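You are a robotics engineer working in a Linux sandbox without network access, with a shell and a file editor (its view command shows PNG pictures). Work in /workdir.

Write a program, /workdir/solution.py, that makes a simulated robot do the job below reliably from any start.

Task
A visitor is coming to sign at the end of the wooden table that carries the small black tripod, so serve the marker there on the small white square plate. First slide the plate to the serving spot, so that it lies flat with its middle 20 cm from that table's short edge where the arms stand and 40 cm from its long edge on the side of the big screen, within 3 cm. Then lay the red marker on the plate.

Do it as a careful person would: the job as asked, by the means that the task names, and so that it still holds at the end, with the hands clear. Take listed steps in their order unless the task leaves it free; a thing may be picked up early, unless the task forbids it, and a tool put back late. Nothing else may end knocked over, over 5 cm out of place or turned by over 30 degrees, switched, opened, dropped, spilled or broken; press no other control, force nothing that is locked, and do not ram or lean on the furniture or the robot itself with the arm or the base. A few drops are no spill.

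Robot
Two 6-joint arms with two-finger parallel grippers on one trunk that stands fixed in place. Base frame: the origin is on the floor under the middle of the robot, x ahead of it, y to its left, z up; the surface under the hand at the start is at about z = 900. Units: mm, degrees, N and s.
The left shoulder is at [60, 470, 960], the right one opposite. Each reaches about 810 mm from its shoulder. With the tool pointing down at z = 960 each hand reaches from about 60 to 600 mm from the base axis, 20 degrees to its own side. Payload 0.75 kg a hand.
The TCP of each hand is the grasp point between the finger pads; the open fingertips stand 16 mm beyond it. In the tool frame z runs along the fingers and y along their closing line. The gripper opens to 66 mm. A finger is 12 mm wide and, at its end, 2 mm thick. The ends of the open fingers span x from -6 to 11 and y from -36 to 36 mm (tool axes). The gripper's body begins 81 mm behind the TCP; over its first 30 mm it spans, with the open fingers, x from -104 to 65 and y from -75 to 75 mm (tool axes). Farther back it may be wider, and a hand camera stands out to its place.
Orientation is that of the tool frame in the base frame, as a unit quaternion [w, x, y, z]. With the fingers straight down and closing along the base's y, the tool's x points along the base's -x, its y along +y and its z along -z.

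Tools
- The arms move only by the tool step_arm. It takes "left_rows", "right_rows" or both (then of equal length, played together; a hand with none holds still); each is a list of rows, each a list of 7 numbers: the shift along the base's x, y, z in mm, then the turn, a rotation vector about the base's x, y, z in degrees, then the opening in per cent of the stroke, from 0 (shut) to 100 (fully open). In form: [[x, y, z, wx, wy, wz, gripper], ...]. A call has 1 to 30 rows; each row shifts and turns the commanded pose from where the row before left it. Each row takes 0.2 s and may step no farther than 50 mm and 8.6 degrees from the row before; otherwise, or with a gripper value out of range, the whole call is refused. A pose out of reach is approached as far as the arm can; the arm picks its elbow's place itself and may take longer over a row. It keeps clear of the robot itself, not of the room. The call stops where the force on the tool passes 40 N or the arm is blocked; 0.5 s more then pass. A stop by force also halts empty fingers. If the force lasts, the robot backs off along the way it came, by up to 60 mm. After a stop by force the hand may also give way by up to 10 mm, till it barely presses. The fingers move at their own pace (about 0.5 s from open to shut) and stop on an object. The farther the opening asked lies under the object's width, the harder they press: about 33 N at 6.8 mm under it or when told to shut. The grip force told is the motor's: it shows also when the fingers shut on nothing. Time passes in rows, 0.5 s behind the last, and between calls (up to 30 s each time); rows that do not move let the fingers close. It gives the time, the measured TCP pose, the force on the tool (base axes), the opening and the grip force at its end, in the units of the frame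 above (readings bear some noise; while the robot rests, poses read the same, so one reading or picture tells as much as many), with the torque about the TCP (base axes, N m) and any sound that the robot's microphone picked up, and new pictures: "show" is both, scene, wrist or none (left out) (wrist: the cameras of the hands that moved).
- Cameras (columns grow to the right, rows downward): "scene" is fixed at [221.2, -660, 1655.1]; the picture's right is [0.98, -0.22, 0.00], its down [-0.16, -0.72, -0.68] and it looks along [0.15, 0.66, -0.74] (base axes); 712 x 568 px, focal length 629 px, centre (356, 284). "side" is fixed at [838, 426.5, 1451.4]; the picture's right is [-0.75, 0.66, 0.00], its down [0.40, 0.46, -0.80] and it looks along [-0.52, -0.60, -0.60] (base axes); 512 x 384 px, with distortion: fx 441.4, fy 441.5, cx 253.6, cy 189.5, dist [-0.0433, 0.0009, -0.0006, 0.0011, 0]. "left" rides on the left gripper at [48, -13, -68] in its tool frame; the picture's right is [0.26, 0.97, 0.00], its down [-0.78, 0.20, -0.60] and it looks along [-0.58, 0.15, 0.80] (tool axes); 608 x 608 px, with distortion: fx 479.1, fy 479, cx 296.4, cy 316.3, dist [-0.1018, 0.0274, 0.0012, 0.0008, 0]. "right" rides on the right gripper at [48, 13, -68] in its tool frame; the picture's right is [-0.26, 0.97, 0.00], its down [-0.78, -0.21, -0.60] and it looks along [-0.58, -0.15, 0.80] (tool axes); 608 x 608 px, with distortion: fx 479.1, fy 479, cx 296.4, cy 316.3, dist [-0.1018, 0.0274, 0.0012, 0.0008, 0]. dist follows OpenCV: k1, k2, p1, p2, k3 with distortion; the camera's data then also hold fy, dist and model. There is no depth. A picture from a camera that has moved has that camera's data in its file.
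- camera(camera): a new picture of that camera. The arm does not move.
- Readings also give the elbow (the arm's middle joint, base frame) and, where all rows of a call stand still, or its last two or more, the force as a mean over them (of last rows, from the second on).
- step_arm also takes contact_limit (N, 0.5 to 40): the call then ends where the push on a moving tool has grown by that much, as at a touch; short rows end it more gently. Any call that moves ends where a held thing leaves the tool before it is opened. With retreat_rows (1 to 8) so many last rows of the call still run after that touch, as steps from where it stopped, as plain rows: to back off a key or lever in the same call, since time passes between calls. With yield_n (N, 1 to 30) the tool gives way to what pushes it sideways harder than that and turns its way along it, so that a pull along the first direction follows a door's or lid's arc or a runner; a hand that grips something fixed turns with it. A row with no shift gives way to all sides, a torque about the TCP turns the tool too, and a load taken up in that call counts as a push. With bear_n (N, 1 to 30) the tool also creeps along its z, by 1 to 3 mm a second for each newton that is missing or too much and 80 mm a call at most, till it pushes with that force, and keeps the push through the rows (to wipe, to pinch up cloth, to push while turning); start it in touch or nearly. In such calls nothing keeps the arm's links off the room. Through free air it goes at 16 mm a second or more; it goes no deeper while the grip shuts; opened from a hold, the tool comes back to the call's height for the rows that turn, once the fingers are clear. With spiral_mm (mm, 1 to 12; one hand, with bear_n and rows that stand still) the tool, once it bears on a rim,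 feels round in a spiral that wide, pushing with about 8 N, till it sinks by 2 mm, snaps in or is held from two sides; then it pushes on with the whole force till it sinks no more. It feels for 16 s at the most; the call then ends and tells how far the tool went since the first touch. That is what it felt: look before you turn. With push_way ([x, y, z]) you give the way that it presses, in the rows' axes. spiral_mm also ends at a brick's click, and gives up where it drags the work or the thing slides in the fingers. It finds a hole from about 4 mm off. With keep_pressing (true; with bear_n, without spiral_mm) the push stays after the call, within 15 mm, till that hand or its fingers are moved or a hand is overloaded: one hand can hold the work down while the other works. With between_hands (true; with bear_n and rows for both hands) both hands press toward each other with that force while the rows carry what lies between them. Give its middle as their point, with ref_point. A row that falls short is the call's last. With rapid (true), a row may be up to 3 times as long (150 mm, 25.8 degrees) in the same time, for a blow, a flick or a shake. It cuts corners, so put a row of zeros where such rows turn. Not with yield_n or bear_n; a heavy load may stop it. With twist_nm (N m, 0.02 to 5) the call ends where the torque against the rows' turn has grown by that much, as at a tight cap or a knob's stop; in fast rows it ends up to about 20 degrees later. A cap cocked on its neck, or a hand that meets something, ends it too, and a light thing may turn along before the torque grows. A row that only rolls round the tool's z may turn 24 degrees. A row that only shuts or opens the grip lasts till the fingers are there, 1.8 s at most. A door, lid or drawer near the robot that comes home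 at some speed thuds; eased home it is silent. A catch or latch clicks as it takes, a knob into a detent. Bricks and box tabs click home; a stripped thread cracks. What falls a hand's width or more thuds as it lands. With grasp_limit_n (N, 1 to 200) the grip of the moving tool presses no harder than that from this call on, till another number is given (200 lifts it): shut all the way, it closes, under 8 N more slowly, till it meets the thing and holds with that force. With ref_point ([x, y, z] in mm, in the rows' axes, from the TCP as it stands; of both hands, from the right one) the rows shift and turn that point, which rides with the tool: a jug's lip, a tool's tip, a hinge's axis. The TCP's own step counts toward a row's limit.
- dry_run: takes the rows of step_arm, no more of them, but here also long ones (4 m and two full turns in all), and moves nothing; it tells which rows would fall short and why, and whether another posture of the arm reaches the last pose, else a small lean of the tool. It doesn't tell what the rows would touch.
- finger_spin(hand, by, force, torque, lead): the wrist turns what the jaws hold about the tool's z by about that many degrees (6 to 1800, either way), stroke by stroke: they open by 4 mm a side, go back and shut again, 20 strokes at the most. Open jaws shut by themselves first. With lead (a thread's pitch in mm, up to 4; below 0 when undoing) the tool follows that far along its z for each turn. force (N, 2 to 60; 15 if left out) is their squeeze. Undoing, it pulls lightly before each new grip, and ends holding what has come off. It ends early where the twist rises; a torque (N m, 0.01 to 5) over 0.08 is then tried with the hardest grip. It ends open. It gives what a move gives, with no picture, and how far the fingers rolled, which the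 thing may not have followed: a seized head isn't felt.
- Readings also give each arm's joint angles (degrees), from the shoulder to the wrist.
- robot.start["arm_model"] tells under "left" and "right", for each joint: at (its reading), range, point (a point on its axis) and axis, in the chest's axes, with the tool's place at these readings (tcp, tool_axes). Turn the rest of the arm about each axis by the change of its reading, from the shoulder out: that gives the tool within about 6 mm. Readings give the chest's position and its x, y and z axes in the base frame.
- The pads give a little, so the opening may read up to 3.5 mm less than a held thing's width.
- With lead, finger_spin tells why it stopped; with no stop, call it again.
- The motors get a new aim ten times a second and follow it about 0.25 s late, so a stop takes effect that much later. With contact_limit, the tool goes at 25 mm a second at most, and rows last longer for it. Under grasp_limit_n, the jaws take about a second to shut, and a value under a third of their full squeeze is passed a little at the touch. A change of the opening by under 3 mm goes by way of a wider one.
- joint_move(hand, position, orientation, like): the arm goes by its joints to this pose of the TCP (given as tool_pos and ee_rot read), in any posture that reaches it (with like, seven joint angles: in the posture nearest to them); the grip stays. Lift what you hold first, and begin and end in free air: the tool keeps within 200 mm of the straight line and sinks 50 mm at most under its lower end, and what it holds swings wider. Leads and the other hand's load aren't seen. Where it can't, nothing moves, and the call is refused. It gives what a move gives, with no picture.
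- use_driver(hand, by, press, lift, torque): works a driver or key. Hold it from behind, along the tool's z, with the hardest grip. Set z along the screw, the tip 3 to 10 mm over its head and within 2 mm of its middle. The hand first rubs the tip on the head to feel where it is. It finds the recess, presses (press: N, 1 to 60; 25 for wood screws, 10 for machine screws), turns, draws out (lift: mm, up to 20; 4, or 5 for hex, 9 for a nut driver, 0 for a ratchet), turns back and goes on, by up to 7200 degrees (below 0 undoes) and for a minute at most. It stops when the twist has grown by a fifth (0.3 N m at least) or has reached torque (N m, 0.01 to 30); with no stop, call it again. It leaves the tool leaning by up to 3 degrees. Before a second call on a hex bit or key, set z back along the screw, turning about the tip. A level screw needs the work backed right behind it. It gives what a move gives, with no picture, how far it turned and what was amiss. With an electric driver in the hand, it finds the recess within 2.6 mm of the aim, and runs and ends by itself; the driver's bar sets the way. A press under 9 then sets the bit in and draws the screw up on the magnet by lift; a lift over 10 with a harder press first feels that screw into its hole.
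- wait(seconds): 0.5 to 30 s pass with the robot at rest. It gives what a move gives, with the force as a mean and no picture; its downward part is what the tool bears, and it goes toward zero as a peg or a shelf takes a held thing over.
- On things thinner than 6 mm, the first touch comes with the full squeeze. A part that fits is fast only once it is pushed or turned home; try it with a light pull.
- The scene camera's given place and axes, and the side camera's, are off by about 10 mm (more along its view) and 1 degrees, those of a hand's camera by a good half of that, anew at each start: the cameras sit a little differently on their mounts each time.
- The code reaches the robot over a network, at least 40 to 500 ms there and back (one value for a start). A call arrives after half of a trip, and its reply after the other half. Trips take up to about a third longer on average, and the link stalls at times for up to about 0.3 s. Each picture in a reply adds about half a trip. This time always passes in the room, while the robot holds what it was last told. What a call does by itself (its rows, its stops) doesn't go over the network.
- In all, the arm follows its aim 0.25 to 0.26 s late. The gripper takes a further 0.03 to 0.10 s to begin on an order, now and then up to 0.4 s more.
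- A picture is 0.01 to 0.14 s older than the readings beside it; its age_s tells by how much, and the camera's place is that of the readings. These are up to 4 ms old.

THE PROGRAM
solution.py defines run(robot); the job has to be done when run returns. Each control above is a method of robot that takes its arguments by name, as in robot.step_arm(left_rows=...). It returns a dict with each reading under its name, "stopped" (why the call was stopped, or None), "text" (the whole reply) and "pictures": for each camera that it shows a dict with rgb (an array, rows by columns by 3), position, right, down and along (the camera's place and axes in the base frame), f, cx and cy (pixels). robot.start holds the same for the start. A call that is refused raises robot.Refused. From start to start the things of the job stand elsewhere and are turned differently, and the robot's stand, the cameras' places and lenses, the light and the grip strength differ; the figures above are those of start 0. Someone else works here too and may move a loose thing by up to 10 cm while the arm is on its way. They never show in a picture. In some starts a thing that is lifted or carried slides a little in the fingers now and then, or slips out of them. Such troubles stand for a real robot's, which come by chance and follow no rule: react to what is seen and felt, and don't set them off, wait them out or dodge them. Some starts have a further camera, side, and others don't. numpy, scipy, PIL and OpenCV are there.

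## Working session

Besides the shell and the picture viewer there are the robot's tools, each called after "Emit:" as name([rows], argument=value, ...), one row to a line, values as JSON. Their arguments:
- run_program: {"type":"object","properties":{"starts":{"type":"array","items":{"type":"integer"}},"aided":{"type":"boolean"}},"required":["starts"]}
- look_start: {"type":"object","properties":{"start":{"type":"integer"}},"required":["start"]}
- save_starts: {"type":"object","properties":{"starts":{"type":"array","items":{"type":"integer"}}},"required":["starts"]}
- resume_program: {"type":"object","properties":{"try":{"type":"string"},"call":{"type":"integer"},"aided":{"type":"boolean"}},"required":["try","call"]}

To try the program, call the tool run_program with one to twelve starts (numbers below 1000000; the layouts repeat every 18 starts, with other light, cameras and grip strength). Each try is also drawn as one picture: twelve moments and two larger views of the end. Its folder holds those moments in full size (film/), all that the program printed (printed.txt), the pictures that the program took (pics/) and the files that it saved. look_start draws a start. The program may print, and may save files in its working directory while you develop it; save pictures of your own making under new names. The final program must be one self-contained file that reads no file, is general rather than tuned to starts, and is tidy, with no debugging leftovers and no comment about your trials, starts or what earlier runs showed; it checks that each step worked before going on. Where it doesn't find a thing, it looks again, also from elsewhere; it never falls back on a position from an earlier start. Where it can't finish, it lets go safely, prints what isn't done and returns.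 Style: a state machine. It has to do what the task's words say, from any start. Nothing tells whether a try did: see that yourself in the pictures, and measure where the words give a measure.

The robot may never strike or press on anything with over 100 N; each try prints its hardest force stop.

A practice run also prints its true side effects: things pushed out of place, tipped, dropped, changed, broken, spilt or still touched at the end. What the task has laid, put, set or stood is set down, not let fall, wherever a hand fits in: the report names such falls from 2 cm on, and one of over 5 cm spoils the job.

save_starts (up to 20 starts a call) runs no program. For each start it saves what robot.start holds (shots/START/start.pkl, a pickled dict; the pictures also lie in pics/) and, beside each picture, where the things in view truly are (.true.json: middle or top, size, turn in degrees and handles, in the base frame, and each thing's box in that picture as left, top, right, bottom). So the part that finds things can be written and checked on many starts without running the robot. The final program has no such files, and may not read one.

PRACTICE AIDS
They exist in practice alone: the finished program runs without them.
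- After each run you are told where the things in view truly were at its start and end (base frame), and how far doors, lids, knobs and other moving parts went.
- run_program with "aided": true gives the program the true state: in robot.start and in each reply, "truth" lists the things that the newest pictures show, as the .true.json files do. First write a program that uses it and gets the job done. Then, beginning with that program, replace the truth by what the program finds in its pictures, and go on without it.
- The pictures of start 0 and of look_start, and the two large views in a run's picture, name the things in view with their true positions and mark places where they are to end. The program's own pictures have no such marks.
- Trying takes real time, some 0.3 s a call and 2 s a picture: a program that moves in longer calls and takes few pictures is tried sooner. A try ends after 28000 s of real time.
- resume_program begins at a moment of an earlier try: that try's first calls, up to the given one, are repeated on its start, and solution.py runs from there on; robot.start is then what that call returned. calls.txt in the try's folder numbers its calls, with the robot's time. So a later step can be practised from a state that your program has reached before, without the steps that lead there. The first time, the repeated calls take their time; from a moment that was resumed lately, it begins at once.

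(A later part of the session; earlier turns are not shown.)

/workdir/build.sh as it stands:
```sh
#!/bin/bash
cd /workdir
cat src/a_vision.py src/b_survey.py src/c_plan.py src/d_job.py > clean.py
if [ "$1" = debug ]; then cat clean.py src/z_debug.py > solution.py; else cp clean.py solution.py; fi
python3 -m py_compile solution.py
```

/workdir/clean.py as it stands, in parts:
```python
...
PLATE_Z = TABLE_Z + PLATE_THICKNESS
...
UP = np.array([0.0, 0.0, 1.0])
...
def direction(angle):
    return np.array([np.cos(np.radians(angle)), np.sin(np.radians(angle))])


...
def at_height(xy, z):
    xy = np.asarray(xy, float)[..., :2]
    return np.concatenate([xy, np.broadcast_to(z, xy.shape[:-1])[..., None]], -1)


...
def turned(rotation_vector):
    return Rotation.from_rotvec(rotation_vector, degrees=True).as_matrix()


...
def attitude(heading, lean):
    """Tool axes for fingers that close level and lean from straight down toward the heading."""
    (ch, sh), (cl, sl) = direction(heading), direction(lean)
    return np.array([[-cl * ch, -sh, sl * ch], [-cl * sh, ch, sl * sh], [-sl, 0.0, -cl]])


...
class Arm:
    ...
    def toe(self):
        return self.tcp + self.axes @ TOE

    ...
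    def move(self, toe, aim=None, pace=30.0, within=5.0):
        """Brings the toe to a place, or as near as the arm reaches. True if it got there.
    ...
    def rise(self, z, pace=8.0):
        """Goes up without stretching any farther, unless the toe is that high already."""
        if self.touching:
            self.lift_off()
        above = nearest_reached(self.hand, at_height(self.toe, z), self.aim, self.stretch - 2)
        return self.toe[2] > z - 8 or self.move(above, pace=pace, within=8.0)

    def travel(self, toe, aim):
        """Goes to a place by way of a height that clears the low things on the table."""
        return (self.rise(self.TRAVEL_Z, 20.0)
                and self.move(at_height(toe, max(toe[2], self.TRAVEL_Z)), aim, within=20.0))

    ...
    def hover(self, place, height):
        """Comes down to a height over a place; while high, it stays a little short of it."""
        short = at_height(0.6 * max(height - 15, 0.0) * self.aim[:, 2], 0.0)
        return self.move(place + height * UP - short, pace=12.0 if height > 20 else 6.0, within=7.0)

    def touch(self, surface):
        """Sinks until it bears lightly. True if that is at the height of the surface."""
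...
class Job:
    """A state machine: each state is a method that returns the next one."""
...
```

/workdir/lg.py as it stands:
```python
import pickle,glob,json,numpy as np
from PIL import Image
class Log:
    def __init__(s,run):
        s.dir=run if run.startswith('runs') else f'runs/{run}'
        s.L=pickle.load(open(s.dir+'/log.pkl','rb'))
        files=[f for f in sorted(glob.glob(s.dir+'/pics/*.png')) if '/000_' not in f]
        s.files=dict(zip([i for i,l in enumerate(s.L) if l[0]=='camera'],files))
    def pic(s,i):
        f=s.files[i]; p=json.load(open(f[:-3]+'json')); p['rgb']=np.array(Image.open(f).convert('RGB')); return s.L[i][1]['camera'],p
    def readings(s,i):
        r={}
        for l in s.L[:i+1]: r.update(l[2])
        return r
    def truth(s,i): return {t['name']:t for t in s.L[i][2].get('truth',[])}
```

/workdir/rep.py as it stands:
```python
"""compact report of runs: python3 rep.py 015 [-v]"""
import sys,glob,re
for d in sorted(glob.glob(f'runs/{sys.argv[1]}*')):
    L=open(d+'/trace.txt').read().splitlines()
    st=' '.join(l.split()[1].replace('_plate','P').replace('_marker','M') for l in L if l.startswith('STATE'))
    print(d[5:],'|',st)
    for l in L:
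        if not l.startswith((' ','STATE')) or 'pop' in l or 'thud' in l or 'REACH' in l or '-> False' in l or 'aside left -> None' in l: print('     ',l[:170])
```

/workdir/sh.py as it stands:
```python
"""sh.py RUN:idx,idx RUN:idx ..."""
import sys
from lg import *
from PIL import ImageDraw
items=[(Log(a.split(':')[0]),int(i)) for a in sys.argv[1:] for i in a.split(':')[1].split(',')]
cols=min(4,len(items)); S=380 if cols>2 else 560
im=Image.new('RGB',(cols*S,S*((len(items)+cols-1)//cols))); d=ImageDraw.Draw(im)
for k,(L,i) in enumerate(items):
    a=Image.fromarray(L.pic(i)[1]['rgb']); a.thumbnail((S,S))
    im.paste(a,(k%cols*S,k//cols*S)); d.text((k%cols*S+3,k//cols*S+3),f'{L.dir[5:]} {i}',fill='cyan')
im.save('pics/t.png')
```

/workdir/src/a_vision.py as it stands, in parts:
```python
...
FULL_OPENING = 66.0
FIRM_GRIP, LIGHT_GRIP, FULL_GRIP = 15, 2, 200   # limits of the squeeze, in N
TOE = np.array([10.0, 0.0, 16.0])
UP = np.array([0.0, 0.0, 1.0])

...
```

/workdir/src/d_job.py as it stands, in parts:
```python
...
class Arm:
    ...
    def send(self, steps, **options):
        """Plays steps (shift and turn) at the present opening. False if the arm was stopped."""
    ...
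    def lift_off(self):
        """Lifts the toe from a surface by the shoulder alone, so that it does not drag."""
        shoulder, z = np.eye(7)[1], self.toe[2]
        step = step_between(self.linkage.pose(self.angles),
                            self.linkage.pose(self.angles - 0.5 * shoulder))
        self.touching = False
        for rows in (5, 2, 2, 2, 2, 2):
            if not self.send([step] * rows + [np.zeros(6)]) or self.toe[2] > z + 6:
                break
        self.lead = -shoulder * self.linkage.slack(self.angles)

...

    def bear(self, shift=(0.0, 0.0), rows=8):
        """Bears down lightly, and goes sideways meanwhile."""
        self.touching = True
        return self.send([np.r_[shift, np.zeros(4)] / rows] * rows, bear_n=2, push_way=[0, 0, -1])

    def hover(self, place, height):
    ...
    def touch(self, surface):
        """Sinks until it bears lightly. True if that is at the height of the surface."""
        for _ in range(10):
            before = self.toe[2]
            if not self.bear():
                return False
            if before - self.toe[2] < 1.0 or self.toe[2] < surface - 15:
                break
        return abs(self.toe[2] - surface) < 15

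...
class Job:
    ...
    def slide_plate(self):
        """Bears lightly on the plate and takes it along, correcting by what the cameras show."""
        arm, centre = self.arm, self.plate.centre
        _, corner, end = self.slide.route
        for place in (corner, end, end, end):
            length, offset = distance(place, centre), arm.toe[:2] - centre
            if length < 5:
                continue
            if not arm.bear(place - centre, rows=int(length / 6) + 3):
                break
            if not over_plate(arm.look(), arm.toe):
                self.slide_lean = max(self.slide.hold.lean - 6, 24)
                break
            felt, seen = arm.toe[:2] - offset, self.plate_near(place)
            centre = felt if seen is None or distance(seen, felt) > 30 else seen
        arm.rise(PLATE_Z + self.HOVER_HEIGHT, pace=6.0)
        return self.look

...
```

```bash
cd /workdir && python3 - <<'E'
def sub(path, a, b):
    s=open(path).read(); assert s.count(a)==1, (s.count(a),a); open(path,'w').write(s.replace(a,b))
A,D='src/a_vision.py','src/d_job.py'
sub(A,'''FIRM_GRIP, LIGHT_GRIP, FULL_GRIP = 15, 2, 200   # limits of the squeeze, in N
''','''FIRM_GRIP, LIGHT_GRIP, FULL_GRIP = 15, 2, 200   # limits of the squeeze, in N
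TOUCH_PRESS, SLIDE_PRESS = 2, 5                 # in N
''')
sub(D,'''    def bear(self, shift=(0.0, 0.0), rows=8):
        """Bears down lightly, and goes sideways meanwhile."""
        self.touching = True
        return self.send([np.r_[shift, np.zeros(4)] / rows] * rows, bear_n=2, push_way=[0, 0, -1])
''','''    def bear(self, press, shift=(0.0, 0.0), rows=8):
        """Bears down with a force, and goes sideways meanwhile."""
        self.touching = True
        steps = [np.r_[shift, np.zeros(4)] / rows] * rows
        return self.send(steps, bear_n=press, push_way=[0, 0, -1])
''')
sub(D,'if not self.bear():','if not self.bear(TOUCH_PRESS):')
sub(D,'arm.bear(place - centre, rows','arm.bear(SLIDE_PRESS, place - centre, rows')
sub(D,'''        _, corner, end = self.slide.route
''','''        _, corner, end = self.slide.route
        arm.bear(SLIDE_PRESS)
''')
sub(D,'for rows in (5, 2, 2, 2, 2, 2):','for rows in [5] + [2] * 9:')
E
./build.sh debug
cat > sl.py <<'E'
"""toe against plate motion for each sliding call"""
import sys,glob
from lg import *
from clean import *
for d in sorted(glob.glob(f'runs/{sys.argv[1]}*')):
    L=Log(d); P=None; toe=None; out=[]
    def plate(i):
        for j in range(i,len(L.L)):
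            T=L.truth(j)
            if 'coaster with transfer' in T and L.L[j][0]=='camera': return np.array(T['coaster with transfer']['centre'][:2])
    def before(i):
        for j in range(i,0,-1):
            T=L.truth(j)
            if 'coaster with transfer' in T and L.L[j][0]=='camera': return np.array(T['coaster with transfer']['centre'][:2])
    for i,(n,k,o) in enumerate(L.L):
        if n=='step_arm' and 'bear_n' in k:
            h='left' if 'left_rows' in k else 'right'
            if np.abs(np.array(k[h+'_rows'])[:,:2]).sum()>0:
                dt=np.array(o[h+'_tool_pos'][:2])-L.readings(i-1)[h+'_tool_pos'][:2]
                out.append(f"{i}{h[0]} toe {dt.round().astype(int)} plate {(plate(i)-before(i)).astype(int)}")
    print(d[5:],' | '.join(out))
E
python3 sl.py 020 | cut -c1-330
```

```text
020_start111 20r toe [54 87] plate [50 86] | 24r toe [55 92] plate [42 71] | 28r toe [11 19] plate [1 1] | 49r toe [3 4] plate [0 0] | 53r toe [ 9 12] plate [0 1] | 57r toe [ 6 10] plate [0 1] | 61r toe [ 6 11] plate [1 1] | 84r toe [1 2] plate [0 1] | 88r toe [6 8] plate [0 0] | 92r toe [6 8] plate [0 0] | 96r toe [5 8] plate [
020_start113 20r toe [-25  72] plate [-25  73] | 24r toe [-32  84] plate [-33  84]
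020_start114 31r toe [ -2 118] plate [ -2 117] | 35r toe [-12 132] plate [-12 131]
020_start116 20r toe [-2  9] plate [-2  6] | 24r toe [-47 163] plate [-65 231] | 25r toe [-18  70] plate [-65 231] | 29r toe [0 5] plate [0 5]
020_start117 20r toe [16 68] plate [17 68] | 24r toe [10 80] plate [ 9 80]
020_start120 19r toe [-25  33] plate [-25  31] | 23r toe [-35  43] plate [-17  19] | 45r toe [-1  2] plate [0 0] | 49r toe [-15  20] plate [-8  8] | 53r toe [-12  13] plate [-12  12]
020_start121 20r toe [ 8 80] plate [ 8 79] | 24r toe [-1 90] plate [-2 79] | 28r toe [ 1 10] plate [0 1] | 32r toe [0 8] plate [0 1]
020_start7 20r toe [-40 109] plate [-40 109] | 24r toe [-43 120] plate [-43 119] | 28r toe [-1  1] plate [-1  0] | 32r toe [-11   6] plate [-11   6] | 54l toe [14  7] plate [13  7] | 58l toe [29 17] plate [28 15] | 62l toe [5 5] plate [5 5]
```

Emit:
run_program(starts=[111,120,29], aided=true)

```text
start 111: the program ran to its end; ended at 331 s after 204 calls; force stops 5, the hardest at 40 N; side effects: none; picture: runs/021_start111/film.png
truly, at the start (base frame, mm): coaster with transfer middle [394.0, -179.0, 903.0], turned 136.0 degrees; maple table top top [450.0, -160.0, 900.0], turned -90.0 degrees; red marker middle [656.0, 180.0, 907.0], turned -74.0 degrees; depth camera middle [454.0, 187.0, 919.0], turned -74.0 degrees; marker cap middle [598.0, 163.0, 907.0], turned -74.0 degrees; delivery slip middle [472.0, 472.0, 900.0], its own corners [[429.0, 573.0, 900.0], [455.0, 364.0, 901.0], [515.0, 371.0, 901.0], [489.0, 580.0, 900.0]], 100% lying open; keypad ent key middle [654.0, 286.0, 921.0], slid to -0.0 (shut 0.0, open 4.0); keypad point key middle [655.0, 305.0, 921.0], slid to -0.0 (shut 0.0, open 4.0); keypad zero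 key middle [655.0, 334.0, 921.0], slid to -0.0 (shut 0.0, open 4.0); table tripod second leg middle [667.0, -211.0, 940.0], turned to -0.0 degrees (shut 0.0, open 48.0); keypad tab key middle [678.0, 285.0, 921.0], slid to -0.0 (shut 0.0, open 4.0); keypad three key middle [678.0, 304.0, 921.0], slid to -0.0 (shut 0.0, open 4.0); keypad two key middle [679.0, 323.0, 921.0], slid to -0.0 (shut 0.0, open 4.0); right key middle [656.0, 368.0, 921.0], slid to -0.0 (shut 0.0, open 4.0); keypad sum key middle [701.0, 285.0, 921.0], slid to -0.0 (shut 0.0, open 4.0)
truly, at the end (base frame, mm): coaster with transfer middle [474.0, -36.0, 903.0], turned 139.0 degrees; maple table top top [450.0, -160.0, 900.0], turned -90.0 degrees; red marker middle [656.0, 180.0, 907.0], turned -74.0 degrees; depth camera middle [454.0, 187.0, 919.0], turned -74.0 degrees; delivery slip middle [472.0, 472.0, 900.0], its own corners [[429.0, 573.0, 900.0], [455.0, 364.0, 901.0], [515.0, 371.0, 901.0], [489.0, 580.0, 900.0]], 100% lying open; marker cap middle [598.0, 163.0, 907.0], turned -74.0 degrees; keypad ent key middle [654.0, 286.0, 921.0], slid to -0.0 (shut 0.0, open 4.0); keypad point key middle [655.0, 305.0, 921.0], slid to -0.0 (shut 0.0, open 4.0); wireless keyboard middle [543.0, 520.0, 907.0], turned -87.0 degrees; keypad zero key middle [655.0, 334.0, 921.0], slid to -0.0 (shut 0.0, open 4.0); table tripod second leg middle [667.0, -211.0, 940.0], turned to -0.0 degrees (shut 0.0, open 48.0); right key middle [656.0, 368.0, 921.0], slid to -0.0 (shut 0.0, open 4.0); down key middle [657.0, 387.0, 921.0], slid to -0.0 (shut 0.0, open 4.0); keypad tab key middle [678.0, 285.0, 921.0], slid to -0.0 (shut 0.0, open 4.0); keypad three key middle [678.0, 304.0, 921.0], slid to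 -0.0 (shut 0.0, open 4.0); left key middle [657.0, 406.0, 921.0], slid to -0.0 (shut 0.0, open 4.0)
truly, parts that move: keypad ent key slides from 0 (shut) to 4 (open) mm: -0 at the start, -0 to -0 on the way, -0 at the end; keypad point key slides from 0 (shut) to 4 (open) mm: -0 at the start, -0 to -0 on the way, -0 at the end; keypad zero key slides from 0 (shut) to 4 (open) mm: -0 at the start, -0 to -0 on the way, -0 at the end; table tripod second leg turns from 0 (shut) to 48 (open) degrees: -0 at the start, -0 to -0 on the way, -0 at the end; keypad tab key slides from 0 (shut) to 4 (open) mm: -0 at the start, -0 to -0 on the way, -0 at the end; keypad three key slides from 0 (shut) to 4 (open) mm: -0 at the start, -0 to -0 on the way, -0 at the end; keypad two key slides from 0 (shut) to 4 (open) mm: -0 at the start, -0 to -0 on the way, -0 at the end; right key slides from 0 (shut) to 4 (open) mm: -0 at the start, -0 to -0 on the way, -0 at the end
Not done: the marker is not known to lie on the middle of the plate.

start 120: the program ran to its end; ended at 195 s after 113 calls; force stops 0; side effects: none; picture: runs/021_start120/film.png
truly, at the start (base frame, mm): coaster with transfer middle [514.0, -124.0, 903.0], turned 128.0 degrees; maple table top top [400.0, -210.0, 900.0], turned -90.0 degrees; red marker middle [606.0, 130.0, 907.0], turned -74.0 degrees; depth camera middle [404.0, 137.0, 919.0], turned -74.0 degrees; marker cap middle [548.0, 113.0, 907.0], turned -74.0 degrees; keypad ent key middle [604.0, 236.0, 921.0], slid to -0.0 (shut 0.0, open 4.0); delivery slip middle [422.0, 422.0, 900.0], its own corners [[379.0, 523.0, 900.0], [405.0, 314.0, 901.0], [465.0, 321.0, 901.0], [439.0, 530.0, 900.0]], 100% lying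 open; keypad point key middle [605.0, 255.0, 921.0], slid to -0.0 (shut 0.0, open 4.0); keypad zero key middle [605.0, 284.0, 921.0], slid to -0.0 (shut 0.0, open 4.0); keypad tab key middle [628.0, 235.0, 921.0], slid to -0.0 (shut 0.0, open 4.0); keypad three key middle [628.0, 254.0, 921.0], slid to -0.0 (shut 0.0, open 4.0); right key middle [606.0, 318.0, 921.0], slid to -0.0 (shut 0.0, open 4.0); keypad two key middle [629.0, 273.0, 921.0], slid to -0.0 (shut 0.0, open 4.0); keypad one key middle [629.0, 292.0, 921.0], slid to -0.0 (shut 0.0, open 4.0); down key middle [607.0, 337.0, 921.0], slid to -0.0 (shut 0.0, open 4.0); keypad sum key middle [651.0, 235.0, 921.0], slid to -0.0 (shut 0.0, open 4.0)
truly, at the end (base frame, mm): coaster with transfer middle [448.0, -47.0, 903.0], turned 129.0 degrees; maple table top top [400.0, -210.0, 900.0], turned -90.0 degrees; red marker middle [455.0, -59.0, 913.0], turned 25.0 degrees; depth camera middle [404.0, 137.0, 919.0], turned -74.0 degrees; delivery slip middle [422.0, 422.0, 900.0], its own corners [[379.0, 523.0, 900.0], [405.0, 314.0, 901.0], [465.0, 321.0, 901.0], [439.0, 530.0, 900.0]], 100% lying open; wireless keyboard middle [493.0, 470.0, 907.0], turned -87.0 degrees; keypad zero key middle [605.0, 284.0, 921.0], slid to -0.0 (shut 0.0, open 4.0); keypad point key middle [605.0, 255.0, 921.0], slid to -0.0 (shut 0.0, open 4.0); right key middle [606.0, 318.0, 921.0], slid to -0.0 (shut 0.0, open 4.0); keypad ent key middle [604.0, 236.0, 921.0], slid to -0.0 (shut 0.0, open 4.0); down key middle [607.0, 337.0, 921.0], slid to -0.0 (shut 0.0, open 4.0); left key middle [607.0, 356.0, 921.0], slid to -0.0 (shut 0.0, open 4.0); table tripod second leg middle [617.0, -261.0, 940.0], turned to -0.0 degrees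 (shut 0.0, open 48.0); right ctrl key middle [608.0, 387.0, 921.0], slid to -0.0 (shut 0.0, open 4.0); keypad two key middle [629.0, 273.0, 921.0], slid to -0.0 (shut 0.0, open 4.0); keypad one key middle [629.0, 292.0, 921.0], slid to -0.0 (shut 0.0, open 4.0)
truly, parts that move: keypad ent key slides from 0 (shut) to 4 (open) mm: -0 at the start, -0 to -0 on the way, -0 at the end; keypad point key slides from 0 (shut) to 4 (open) mm: -0 at the start, -0 to -0 on the way, -0 at the end; keypad zero key slides from 0 (shut) to 4 (open) mm: -0 at the start, -0 to -0 on the way, -0 at the end; keypad tab key slides from 0 (shut) to 4 (open) mm: -0 at the start, -0 to -0 on the way, -0 at the end; keypad three key slides from 0 (shut) to 4 (open) mm: -0 at the start, -0 to -0 on the way, -0 at the end; right key slides from 0 (shut) to 4 (open) mm: -0 at the start, -0 to -0 on the way, -0 at the end; keypad two key slides from 0 (shut) to 4 (open) mm: -0 at the start, -0 to -0 on the way, -0 at the end; keypad one key slides from 0 (shut) to 4 (open) mm: -0 at the start, -0 to -0 on the way, -0 at the end
Done: the plate lies 3 mm from the spot, the marker 4 mm from its middle.

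start 29: the program ran to its end; ended at 208 s after 117 calls; force stops 0; side effects: none; picture: runs/021_start29/film.png
truly, at the start (base frame, mm): coaster with transfer middle [515.0, -254.0, 903.0], turned -38.0 degrees; maple table top top [500.0, -210.0, 900.0], turned -90.0 degrees; red marker middle [706.0, 130.0, 907.0], turned -74.0 degrees; depth camera middle [504.0, 137.0, 919.0], turned -74.0 degrees; marker cap middle [648.0, 113.0, 907.0], turned -74.0 degrees
truly, at the end (base frame, mm): coaster with transfer middle [548.0, -50.0, 903.0], turned -43.0 degrees; maple table top top [500.0, -210.0, 900.0], turned -90.0 degrees; red marker middle [561.0, -51.0, 913.0], turned 44.0 degrees; depth camera middle [504.0, 137.0, 919.0], turned -74.0 degrees; delivery slip middle [522.0, 422.0, 900.0], its own corners [[479.0, 523.0, 900.0], [505.0, 314.0, 901.0], [565.0, 321.0, 901.0], [539.0, 530.0, 900.0]], 100% lying open; wireless keyboard middle [593.0, 470.0, 907.0], turned -87.0 degrees; marker cap middle [519.0, -8.0, 913.0], turned 44.0 degrees; table tripod second leg middle [717.0, -261.0, 940.0], turned to -0.0 degrees (shut 0.0, open 48.0); keypad zero key middle [705.0, 284.0, 921.0], slid to -0.0 (shut 0.0, open 4.0); keypad point key middle [705.0, 255.0, 921.0], slid to -0.0 (shut 0.0, open 4.0); keypad ent key middle [704.0, 236.0, 921.0], slid to -0.0 (shut 0.0, open 4.0); right key middle [706.0, 318.0, 921.0], slid to -0.0 (shut 0.0, open 4.0); down key middle [707.0, 337.0, 921.0], slid to -0.0 (shut 0.0, open 4.0); left key middle [707.0, 356.0, 921.0], slid to -0.0 (shut 0.0, open 4.0); right ctrl key middle [708.0, 387.0, 921.0], slid to -0.0 (shut 0.0, open 4.0); keypad two key middle [729.0, 273.0, 921.0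], slid to -0.0 (shut 0.0, open 4.0)
truly, parts that move: table tripod second leg turns from 0 (shut) to 48 (open) degrees: -0 at the start, -0 to -0 on the way, -0 at the end; keypad zero key slides from 0 (shut) to 4 (open) mm: -0 at the start, -0 to -0 on the way, -0 at the end; keypad point key slides from 0 (shut) to 4 (open) mm: -0 at the start, -0 to -0 on the way, -0 at the end; keypad ent key slides from 0 (shut) to 4 (open) mm: -0 at the start, -0 to -0 on the way, -0 at the end; right key slides from 0 (shut) to 4 (open) mm: -0 at the start, -0 to -0 on the way, -0 at the end; down key slides from 0 (shut) to 4 (open) mm: -0 at the start, -0 to -0 on the way, -0 at the end; left key slides from 0 (shut) to 4 (open) mm: -0 at the start, -0 to -0 on the way, -0 at the end; right ctrl key slides from 0 (shut) to 4 (open) mm: -0 at the start, -0 to -0 on the way, -0 at the end
Done: the plate lies 2 mm from the spot, the marker 8 mm from its middle.
```

```bash
cd /workdir && python3 rep.py 021 | cut -c1-220; python3 sl.py 021 | cut -c1-600; grep -E "plan_slide|stopped| B " runs/021_start111/trace.txt | cut -c1-130 | sed -n 1,22p; grep -h plan_slide runs/02[01]_start12[01]/trace.txt runs/021_start29/trace.txt | cut -c1-100; python3 sh.py 020_start111:21,25,29,58
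```

```text
021_start111 | survey look reachP slideP look reachP slideP look reachP slideP look reachP slideP look reachP slideP look reachP slideP look reachP slideP look reachP slideP look give_up
           over_plate right -> False
      The right arm was stopped: stopped in row 11 (right hand): the force on the tool passed its limit at 40 N (the readings are from after the stop); the commanded pose is no
           over_plate right -> False
      The right arm was stopped: stopped in row 10 (right hand): the force on the tool passed its limit at 40 N (the readings are from after the stop); the commanded pose is no
      The right arm was stopped: stopped in row 9 (right hand): the force on the tool passed its limit at 40 N (the readings are from after the stop); the commanded pose is now
      The right arm was stopped: stopped in row 11 (right hand): the force on the tool passed its limit at 40 N (the readings are from after the stop); the commanded pose is no
      The right arm was stopped: stopped in row 11 (right hand): the force on the tool passed its limit at 40 N (the readings are from after the stop); the commanded pose is no
           over_plate right -> False
      Not done: the plate is not known to lie at the serving spot.
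      Not done: the marker is not known to lie on the middle of the plate.
021_start120 | survey look reachP slideP look reachM graspM carryM put_back look reachM graspM carryM layM look finish
      The left arm was stopped: stopped in row 7 (left hand): the held thing left the tool; the commanded pose is now the measured one
      Done: the plate lies 3 mm from the spot, the marker 4 mm from its middle.
021_start29 | survey look reachP look reachP slideP look reachM graspM carryM put_back look reachM graspM carryM layM look finish
           over_plate right -> False
      The left arm was stopped: stopped in row 11 (left hand): the held thing left the tool; the commanded pose is now the measured one
      Done: the plate lies 2 mm from the spot, the marker 8 mm from its middle.
021_start111 22r toe [49 84] plate [-1  0] | 43r toe [51 84] plate [46 80] | 47r toe [22 40] plate [-1 -1] | 66r toe [28 44] plate [23 38] | 70r toe [29 53] plate [0 0] | 93r toe [14 21] plate [0 1] | 97r toe [16 38] plate [-2 -2] | 116r toe [14 21] plate [1 1] | 120r toe [14 27] plate [-1 -1] | 140r toe [14 21] plate [1 0] | 144r toe [20 42] plate [-2 -1] | 163r toe [15 20] plate [0 1] | 167r toe [21 41] plate [-1 -1] | 187r toe [15 23] plate [1 0] | 191r toe [26 46] plate [15 25]
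021_start120 20r toe [-24  31] plate [-23  30] | 24r toe [-38  42] plate [-35  38] | 28r toe [-4  8] plate [0 1] | 32r toe [-4 10] plate [-4 10]
021_start29 31r toe [19 68] plate [19 68] | 35r toe [ 9 83] plate [ 9 82]
     plan_slide  -> Slide(hold=Hold(hand='right', heading=46.75491365818617, lean=33, opening=24.0), route=[([ 396., -182.]), ([44
  16 t=26.7 r n=8 d=[0. 0. 0.] g=36 B -> toe=[ 389.2 -179.5  912.7] F=[3. 2. 9.] w=24.0  
  17 t=29.0 r n=8 d=[0. 0. 0.] g=36 B -> toe=[ 389.  -179.4  907.4] F=[1. 2. 6.] w=24.0  
  18 t=31.3 r n=8 d=[0. 0. 0.] g=36 B -> toe=[ 389.7 -178.7  906.3] F=[-2. -0.  5.] w=23.8  
  19 t=33.5 r n=8 d=[0. 0. 0.] g=36 B -> toe=[ 390.5 -178.3  906.1] F=[3. 1. 8.] w=24.1  
  21 t=36.0 r n=8 d=[0. 0. 0.] g=36 B -> toe=[ 391.  -177.9  905.9] F=[ 1.  1. 10.] w=24.0  
  22 t=40.6 r n=20 d=[52. 90.  0.] g=36 B -> toe=[439.8 -94.3 900.1] F=[-16. -18.   5.] w=24.0  
     plan_slide  -> Slide(hold=Hold(hand='right', heading=46.75491365818617, lean=27, opening=24.0), route=[([ 394.5, -183.5]), ([
  38 t=66.5 r n=8 d=[0. 0. 0.] g=36 B -> toe=[ 387.1 -180.3  910.9] F=[3. 2. 8.] w=23.9  
  39 t=68.7 r n=8 d=[0. 0. 0.] g=36 B -> toe=[ 386.7 -179.9  906.4] F=[2. 2. 8.] w=23.9  
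  40 t=71.0 r n=8 d=[0. 0. 0.] g=36 B -> toe=[ 386.9 -179.8  906.1] F=[3. 2. 7.] w=23.8  
  42 t=73.4 r n=8 d=[0. 0. 0.] g=36 B -> toe=[ 387.9 -178.8  905.9] F=[ 2.  1. 10.] w=23.8  
  43 t=77.9 r n=19 d=[49. 87.  0.] g=36 B -> toe=[439.6 -94.3 906. ] F=[-11. -15.  11.] w=23.8  
  47 t=81.5 r n=20 d=[51. 92.  0.] g=36 B -> toe=[461.5 -54.6 900.6] F=[-1.  1.  1.] w=23.8  
The right arm was stopped: stopped in row 11 (right hand): the force on the tool passed its limit at 40 N (the readings are from a
     plan_slide  -> Slide(hold=Hold(hand='right', heading=46.75491365818617, lean=27, opening=24.0), route=[([ 441. , -102.5]), ([
  61 t=106.1 r n=8 d=[0. 0. 0.] g=36 B -> toe=[ 431.6 -103.4  911.7] F=[2. 3. 8.] w=23.7  
  62 t=108.4 r n=8 d=[0. 0. 0.] g=36 B -> toe=[ 431.5 -103.4  906.5] F=[4. 3. 7.] w=23.7  
  63 t=110.6 r n=8 d=[0. 0. 0.] g=36 B -> toe=[ 431.8 -103.   906. ] F=[2. 1. 8.] w=23.9  
  65 t=113.3 r n=8 d=[0. 0. 0.] g=36 B -> toe=[ 432.7 -101.9  905.9] F=[ 3.  3. 11.] w=23.9  
  66 t=116.1 r n=11 d=[26. 47.  0.] g=36 B -> toe=[460.9 -57.5 906. ] F=[-13. -16.  11.] w=23.8  
  70 t=120.2 r n=13 d=[31. 55.  0.] g=36 B -> toe=[489.6  -4.8 900.4] F=[-20. -23.  10.] w=23.8  
     plan_slide  -> Slide(hold=Hold(hand='right', heading=47.54196649226243, lean=21, opening=24.0),
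     plan_slide  -> Slide(hold=Hold(hand='right', heading=47.54196649226243, lean=21, opening=24.0),
     plan_slide  -> Slide(hold=Hold(hand='right', heading=46.18235797799344, lean=30, opening=24.0),
     plan_slide  -> Slide(hold=Hold(hand='right', heading=47.54088161126799, lean=21, opening=24.0),
     plan_slide  -> Slide(hold=Hold(hand='right', heading=40.43898188484754, lean=33, opening=24.0),
     plan_slide  -> Slide(hold=Hold(hand='right', heading=40.43898188484754, lean=33, opening=24.0),
```

View /workdir/pics/t.png

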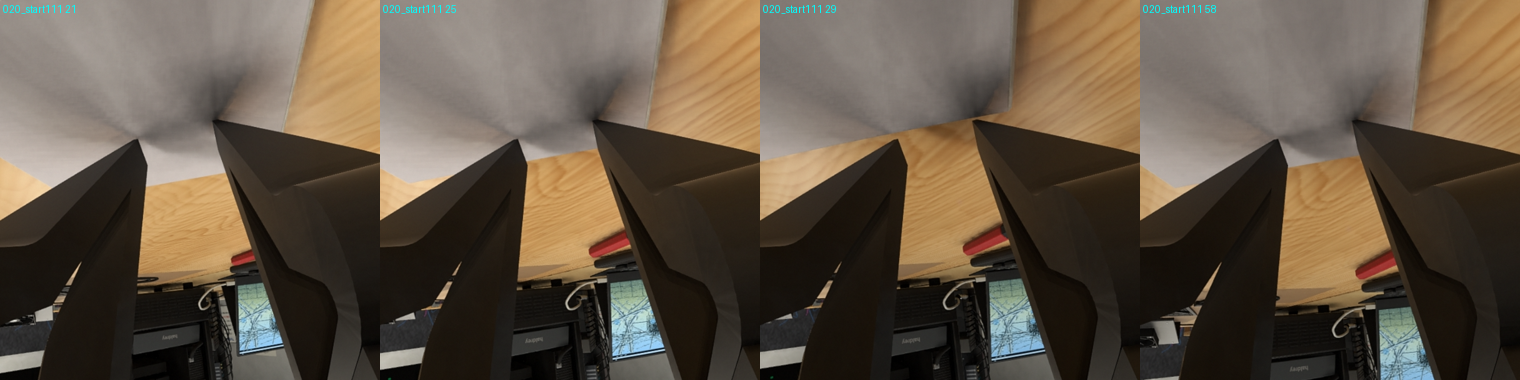

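```bash
cd /workdir && cat > exp4.py <<'E'


def run(robot):
    job=Job(robot); arm=job.arms['right']
    def P():
        T={t['name']:t for t in robot.camera(camera='right')['truth']}
        if 'coaster with transfer' not in T: T={t['name']:t for t in robot.camera(camera='scene')['truth']}
        t=T['coaster with transfer']; return np.array(t['centre'][:2])
    p=home=P(); first=True; out=[]
    for lean,roll,opening,force in CASES:
        h=47; aim=turned(roll*at_height(direction(h),0.0))@attitude(h,lean); arm.opening=opening
        place=at_height(p,PLATE_Z)
        if first: arm.travel(place,aim); first=False
        arm.move(place+25*UP,aim,12.0,7.0); arm.hover(place,11); arm.touch(PLATE_Z)
        if force>2: arm.bear(force)
        p=P(); s=f'lean {lean} roll {roll} open {opening} N {force} z {arm.toe[2]:.1f}'
        for sign in (1,-1):
            t0=arm.toe[:2]; u=direction(57)*sign
            ok=arm.bear(force,(24 if sign>0 else max(12,min(30,(home-p)@u)))*u,6)
            q=P(); s+=f' | toe {(arm.toe[:2]-t0)@u:.0f} plate {(q-p)@u:.0f} {"" if ok else "STOP"}'; p=q
        out.append(s)
        arm.rise(PLATE_Z+25)
    print('\n'.join(out))
CASES=[(33,0,24,5),(33,6,24,5),(33,-6,24,5),(33,12,24,5),(33,-12,24,5),(33,0,0,5),(33,0,50,5),(33,0,24,1),(33,0,24,2),(27,0,24,5),(20,0,24,5),(12,0,24,5),(0,0,24,5),(40,0,24,5),(40,0,24,1),(20,6,24,5),(20,-6,24,5),(20,0,0,5)]
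E
cat clean.py exp4.py > solution.py
```

```text
(no output)
```

Emit:
run_program(starts=[111], aided=true)

```text
start 111: the program ran to its end; ended at 425 s after 261 calls; force stops 0; side effects: none; picture: runs/022_start111/film.png
truly, at the start (base frame, mm): coaster with transfer middle [394.0, -179.0, 903.0], turned 136.0 degrees; maple table top top [450.0, -160.0, 900.0], turned -90.0 degrees; red marker middle [656.0, 180.0, 907.0], turned -74.0 degrees; depth camera middle [454.0, 187.0, 919.0], turned -74.0 degrees; marker cap middle [598.0, 163.0, 907.0], turned -74.0 degrees; delivery slip middle [472.0, 472.0, 900.0], its own corners [[429.0, 573.0, 900.0], [455.0, 364.0, 901.0], [515.0, 371.0, 901.0], [489.0, 580.0, 900.0]], 100% lying open; keypad ent key middle [654.0, 286.0, 921.0], slid to -0.0 (shut 0.0, open 4.0); keypad point key middle [655.0, 305.0, 921.0], slid to -0.0 (shut 0.0, open 4.0); keypad zero key middle [655.0, 334.0, 921.0], slid to -0.0 (shut 0.0, open 4.0); table tripod second leg middle [667.0, -211.0, 940.0], turned to -0.0 degrees (shut 0.0, open 48.0); keypad tab key middle [678.0, 285.0, 921.0], slid to -0.0 (shut 0.0, open 4.0); keypad three key middle [678.0, 304.0, 921.0], slid to -0.0 (shut 0.0, open 4.0); keypad two key middle [679.0, 323.0, 921.0], slid to -0.0 (shut 0.0, open 4.0); right key middle [656.0, 368.0, 921.0], slid to -0.0 (shut 0.0, open 4.0); keypad sum key middle [701.0, 285.0, 921.0], slid to -0.0 (shut 0.0, open 4.0)
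truly, at the end (base frame, mm): coaster with transfer middle [415.0, -210.0, 903.0], turned 132.0 degrees; maple table top top [450.0, -160.0, 900.0], turned -90.0 degrees; red marker middle [656.0, 180.0, 907.0], turned -74.0 degrees; depth camera middle [454.0, 187.0, 919.0], turned -74.0 degrees; table tripod second leg middle [667.0, -211.0, 940.0], turned to -0.0 degrees (shut 0.0, open 48.0); table tripod middle [727.0, -175.0, 1007.0], turned -90.0 degrees; table tripod first leg middle [719.0, -106.0, 940.0], turned to -0.0 degrees (shut 0.0, open 48.0); marker cap middle [598.0, 163.0, 907.0], turned -74.0 degrees; table tripod third leg middle [791.0, -203.0, 940.0], turned to -0.0 degrees (shut 0.0, open 48.0); delivery slip middle [472.0, 472.0, 900.0], its own corners [[429.0, 573.0, 900.0], [455.0, 364.0, 901.0], [515.0, 371.0, 901.0], [489.0, 580.0, 900.0]], 100% lying open; keypad ent key middle [654.0, 286.0, 921.0], slid to -0.0 (shut 0.0, open 4.0); keypad point key middle [655.0, 305.0, 921.0], slid to -0.0 (shut 0.0, open 4.0); keypad zero key middle [655.0, 334.0, 921.0], slid to -0.0 (shut 0.0, open 4.0); keypad tab key middle [678.0, 285.0, 921.0], slid to -0.0 (shut 0.0, open 4.0); keypad three key middle [678.0, 304.0, 921.0], slid to -0.0 (shut 0.0, open 4.0); keypad two key middle [679.0, 323.0, 921.0], slid to -0.0 (shut 0.0, open 4.0)
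truly, parts that move: keypad ent key slides from 0 (shut) to 4 (open) mm: -0 at the start, -0 to -0 on the way, -0 at the end; keypad point key slides from 0 (shut) to 4 (open) mm: -0 at the start, -0 to -0 on the way, -0 at the end; keypad zero key slides from 0 (shut) to 4 (open) mm: -0 at the start, -0 to -0 on the way, -0 at the end; table tripod second leg turns from 0 (shut) to 48 (open) degrees: -0 at the start, -0 to -0 on the way, -0 at the end; keypad tab key slides from 0 (shut) to 4 (open) mm: -0 at the start, -0 to -0 on the way, -0 at the end; keypad three key slides from 0 (shut) to 4 (open) mm: -0 at the start, -0 to -0 on the way, -0 at the end; keypad two key slides from 0 (shut) to 4 (open) mm: -0 at the start, -0 to -0 on the way, -0 at the end; right key slides from 0 (shut) to 4 (open) mm: -0 at the start, -0 to -0 on the way, -0 at the end
lean 33 roll 0 open 24 N 5 z 900.6 | toe 19 plate 0  | toe -0 plate 0 
lean 33 roll 6 open 24 N 5 z 909.6 | toe 20 plate 1  | toe 3 plate 0 
lean 33 roll -6 open 24 N 5 z 906.9 | toe 21 plate 0  | toe 4 plate 0 
lean 33 roll 12 open 24 N 5 z 913.1 | toe 20 plate 1  | toe 2 plate 0 
lean 33 roll -12 open 24 N 5 z 906.9 | toe 21 plate 1  | toe 3 plate 0 
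lean 33 roll 0 open 0 N 5 z 907.3 | toe 20 plate 17  | toe 3 plate -1 
lean 33 roll 0 open 50 N 5 z 907.4 | toe 20 plate 1  | toe 3 plate 0 
lean 33 roll 0 open 24 N 1 z 907.4 | toe 20 plate 0  | toe 3 plate 0 
lean 33 roll 0 open 24 N 2 z 907.4 | toe 21 plate 1  | toe 3 plate 0 
lean 27 roll 0 open 24 N 5 z 906.9 | toe 20 plate 1  | toe 2 plate 0 
lean 20 roll 0 open 24 N 5 z 906.8 | toe 21 plate 1  | toe 3 plate 0 
lean 12 roll 0 open 24 N 5 z 906.5 | toe 21 plate 21  | toe 3 plate 3 
lean 0 roll 0 open 24 N 5 z 906.9 | toe 21 plate 21  | toe 4 plate 3 
lean 40 roll 0 open 24 N 5 z 907.1 | toe 20 plate 1  | toe 3 plate 0 
lean 40 roll 0 open 24 N 1 z 907.5 | toe 19 plate 3  | toe 3 plate 0 
lean 20 roll 6 open 24 N 5 z 908.4 | toe 20 plate 0  | toe 2 plate 2 
lean 20 roll -6 open 24 N 5 z 906.2 | toe 21 plate 1  | toe 3 plate 0 
lean 20 roll 0 open 0 N 5 z 906.2 | toe 22 plate 16  | toe 3 plate 0
```

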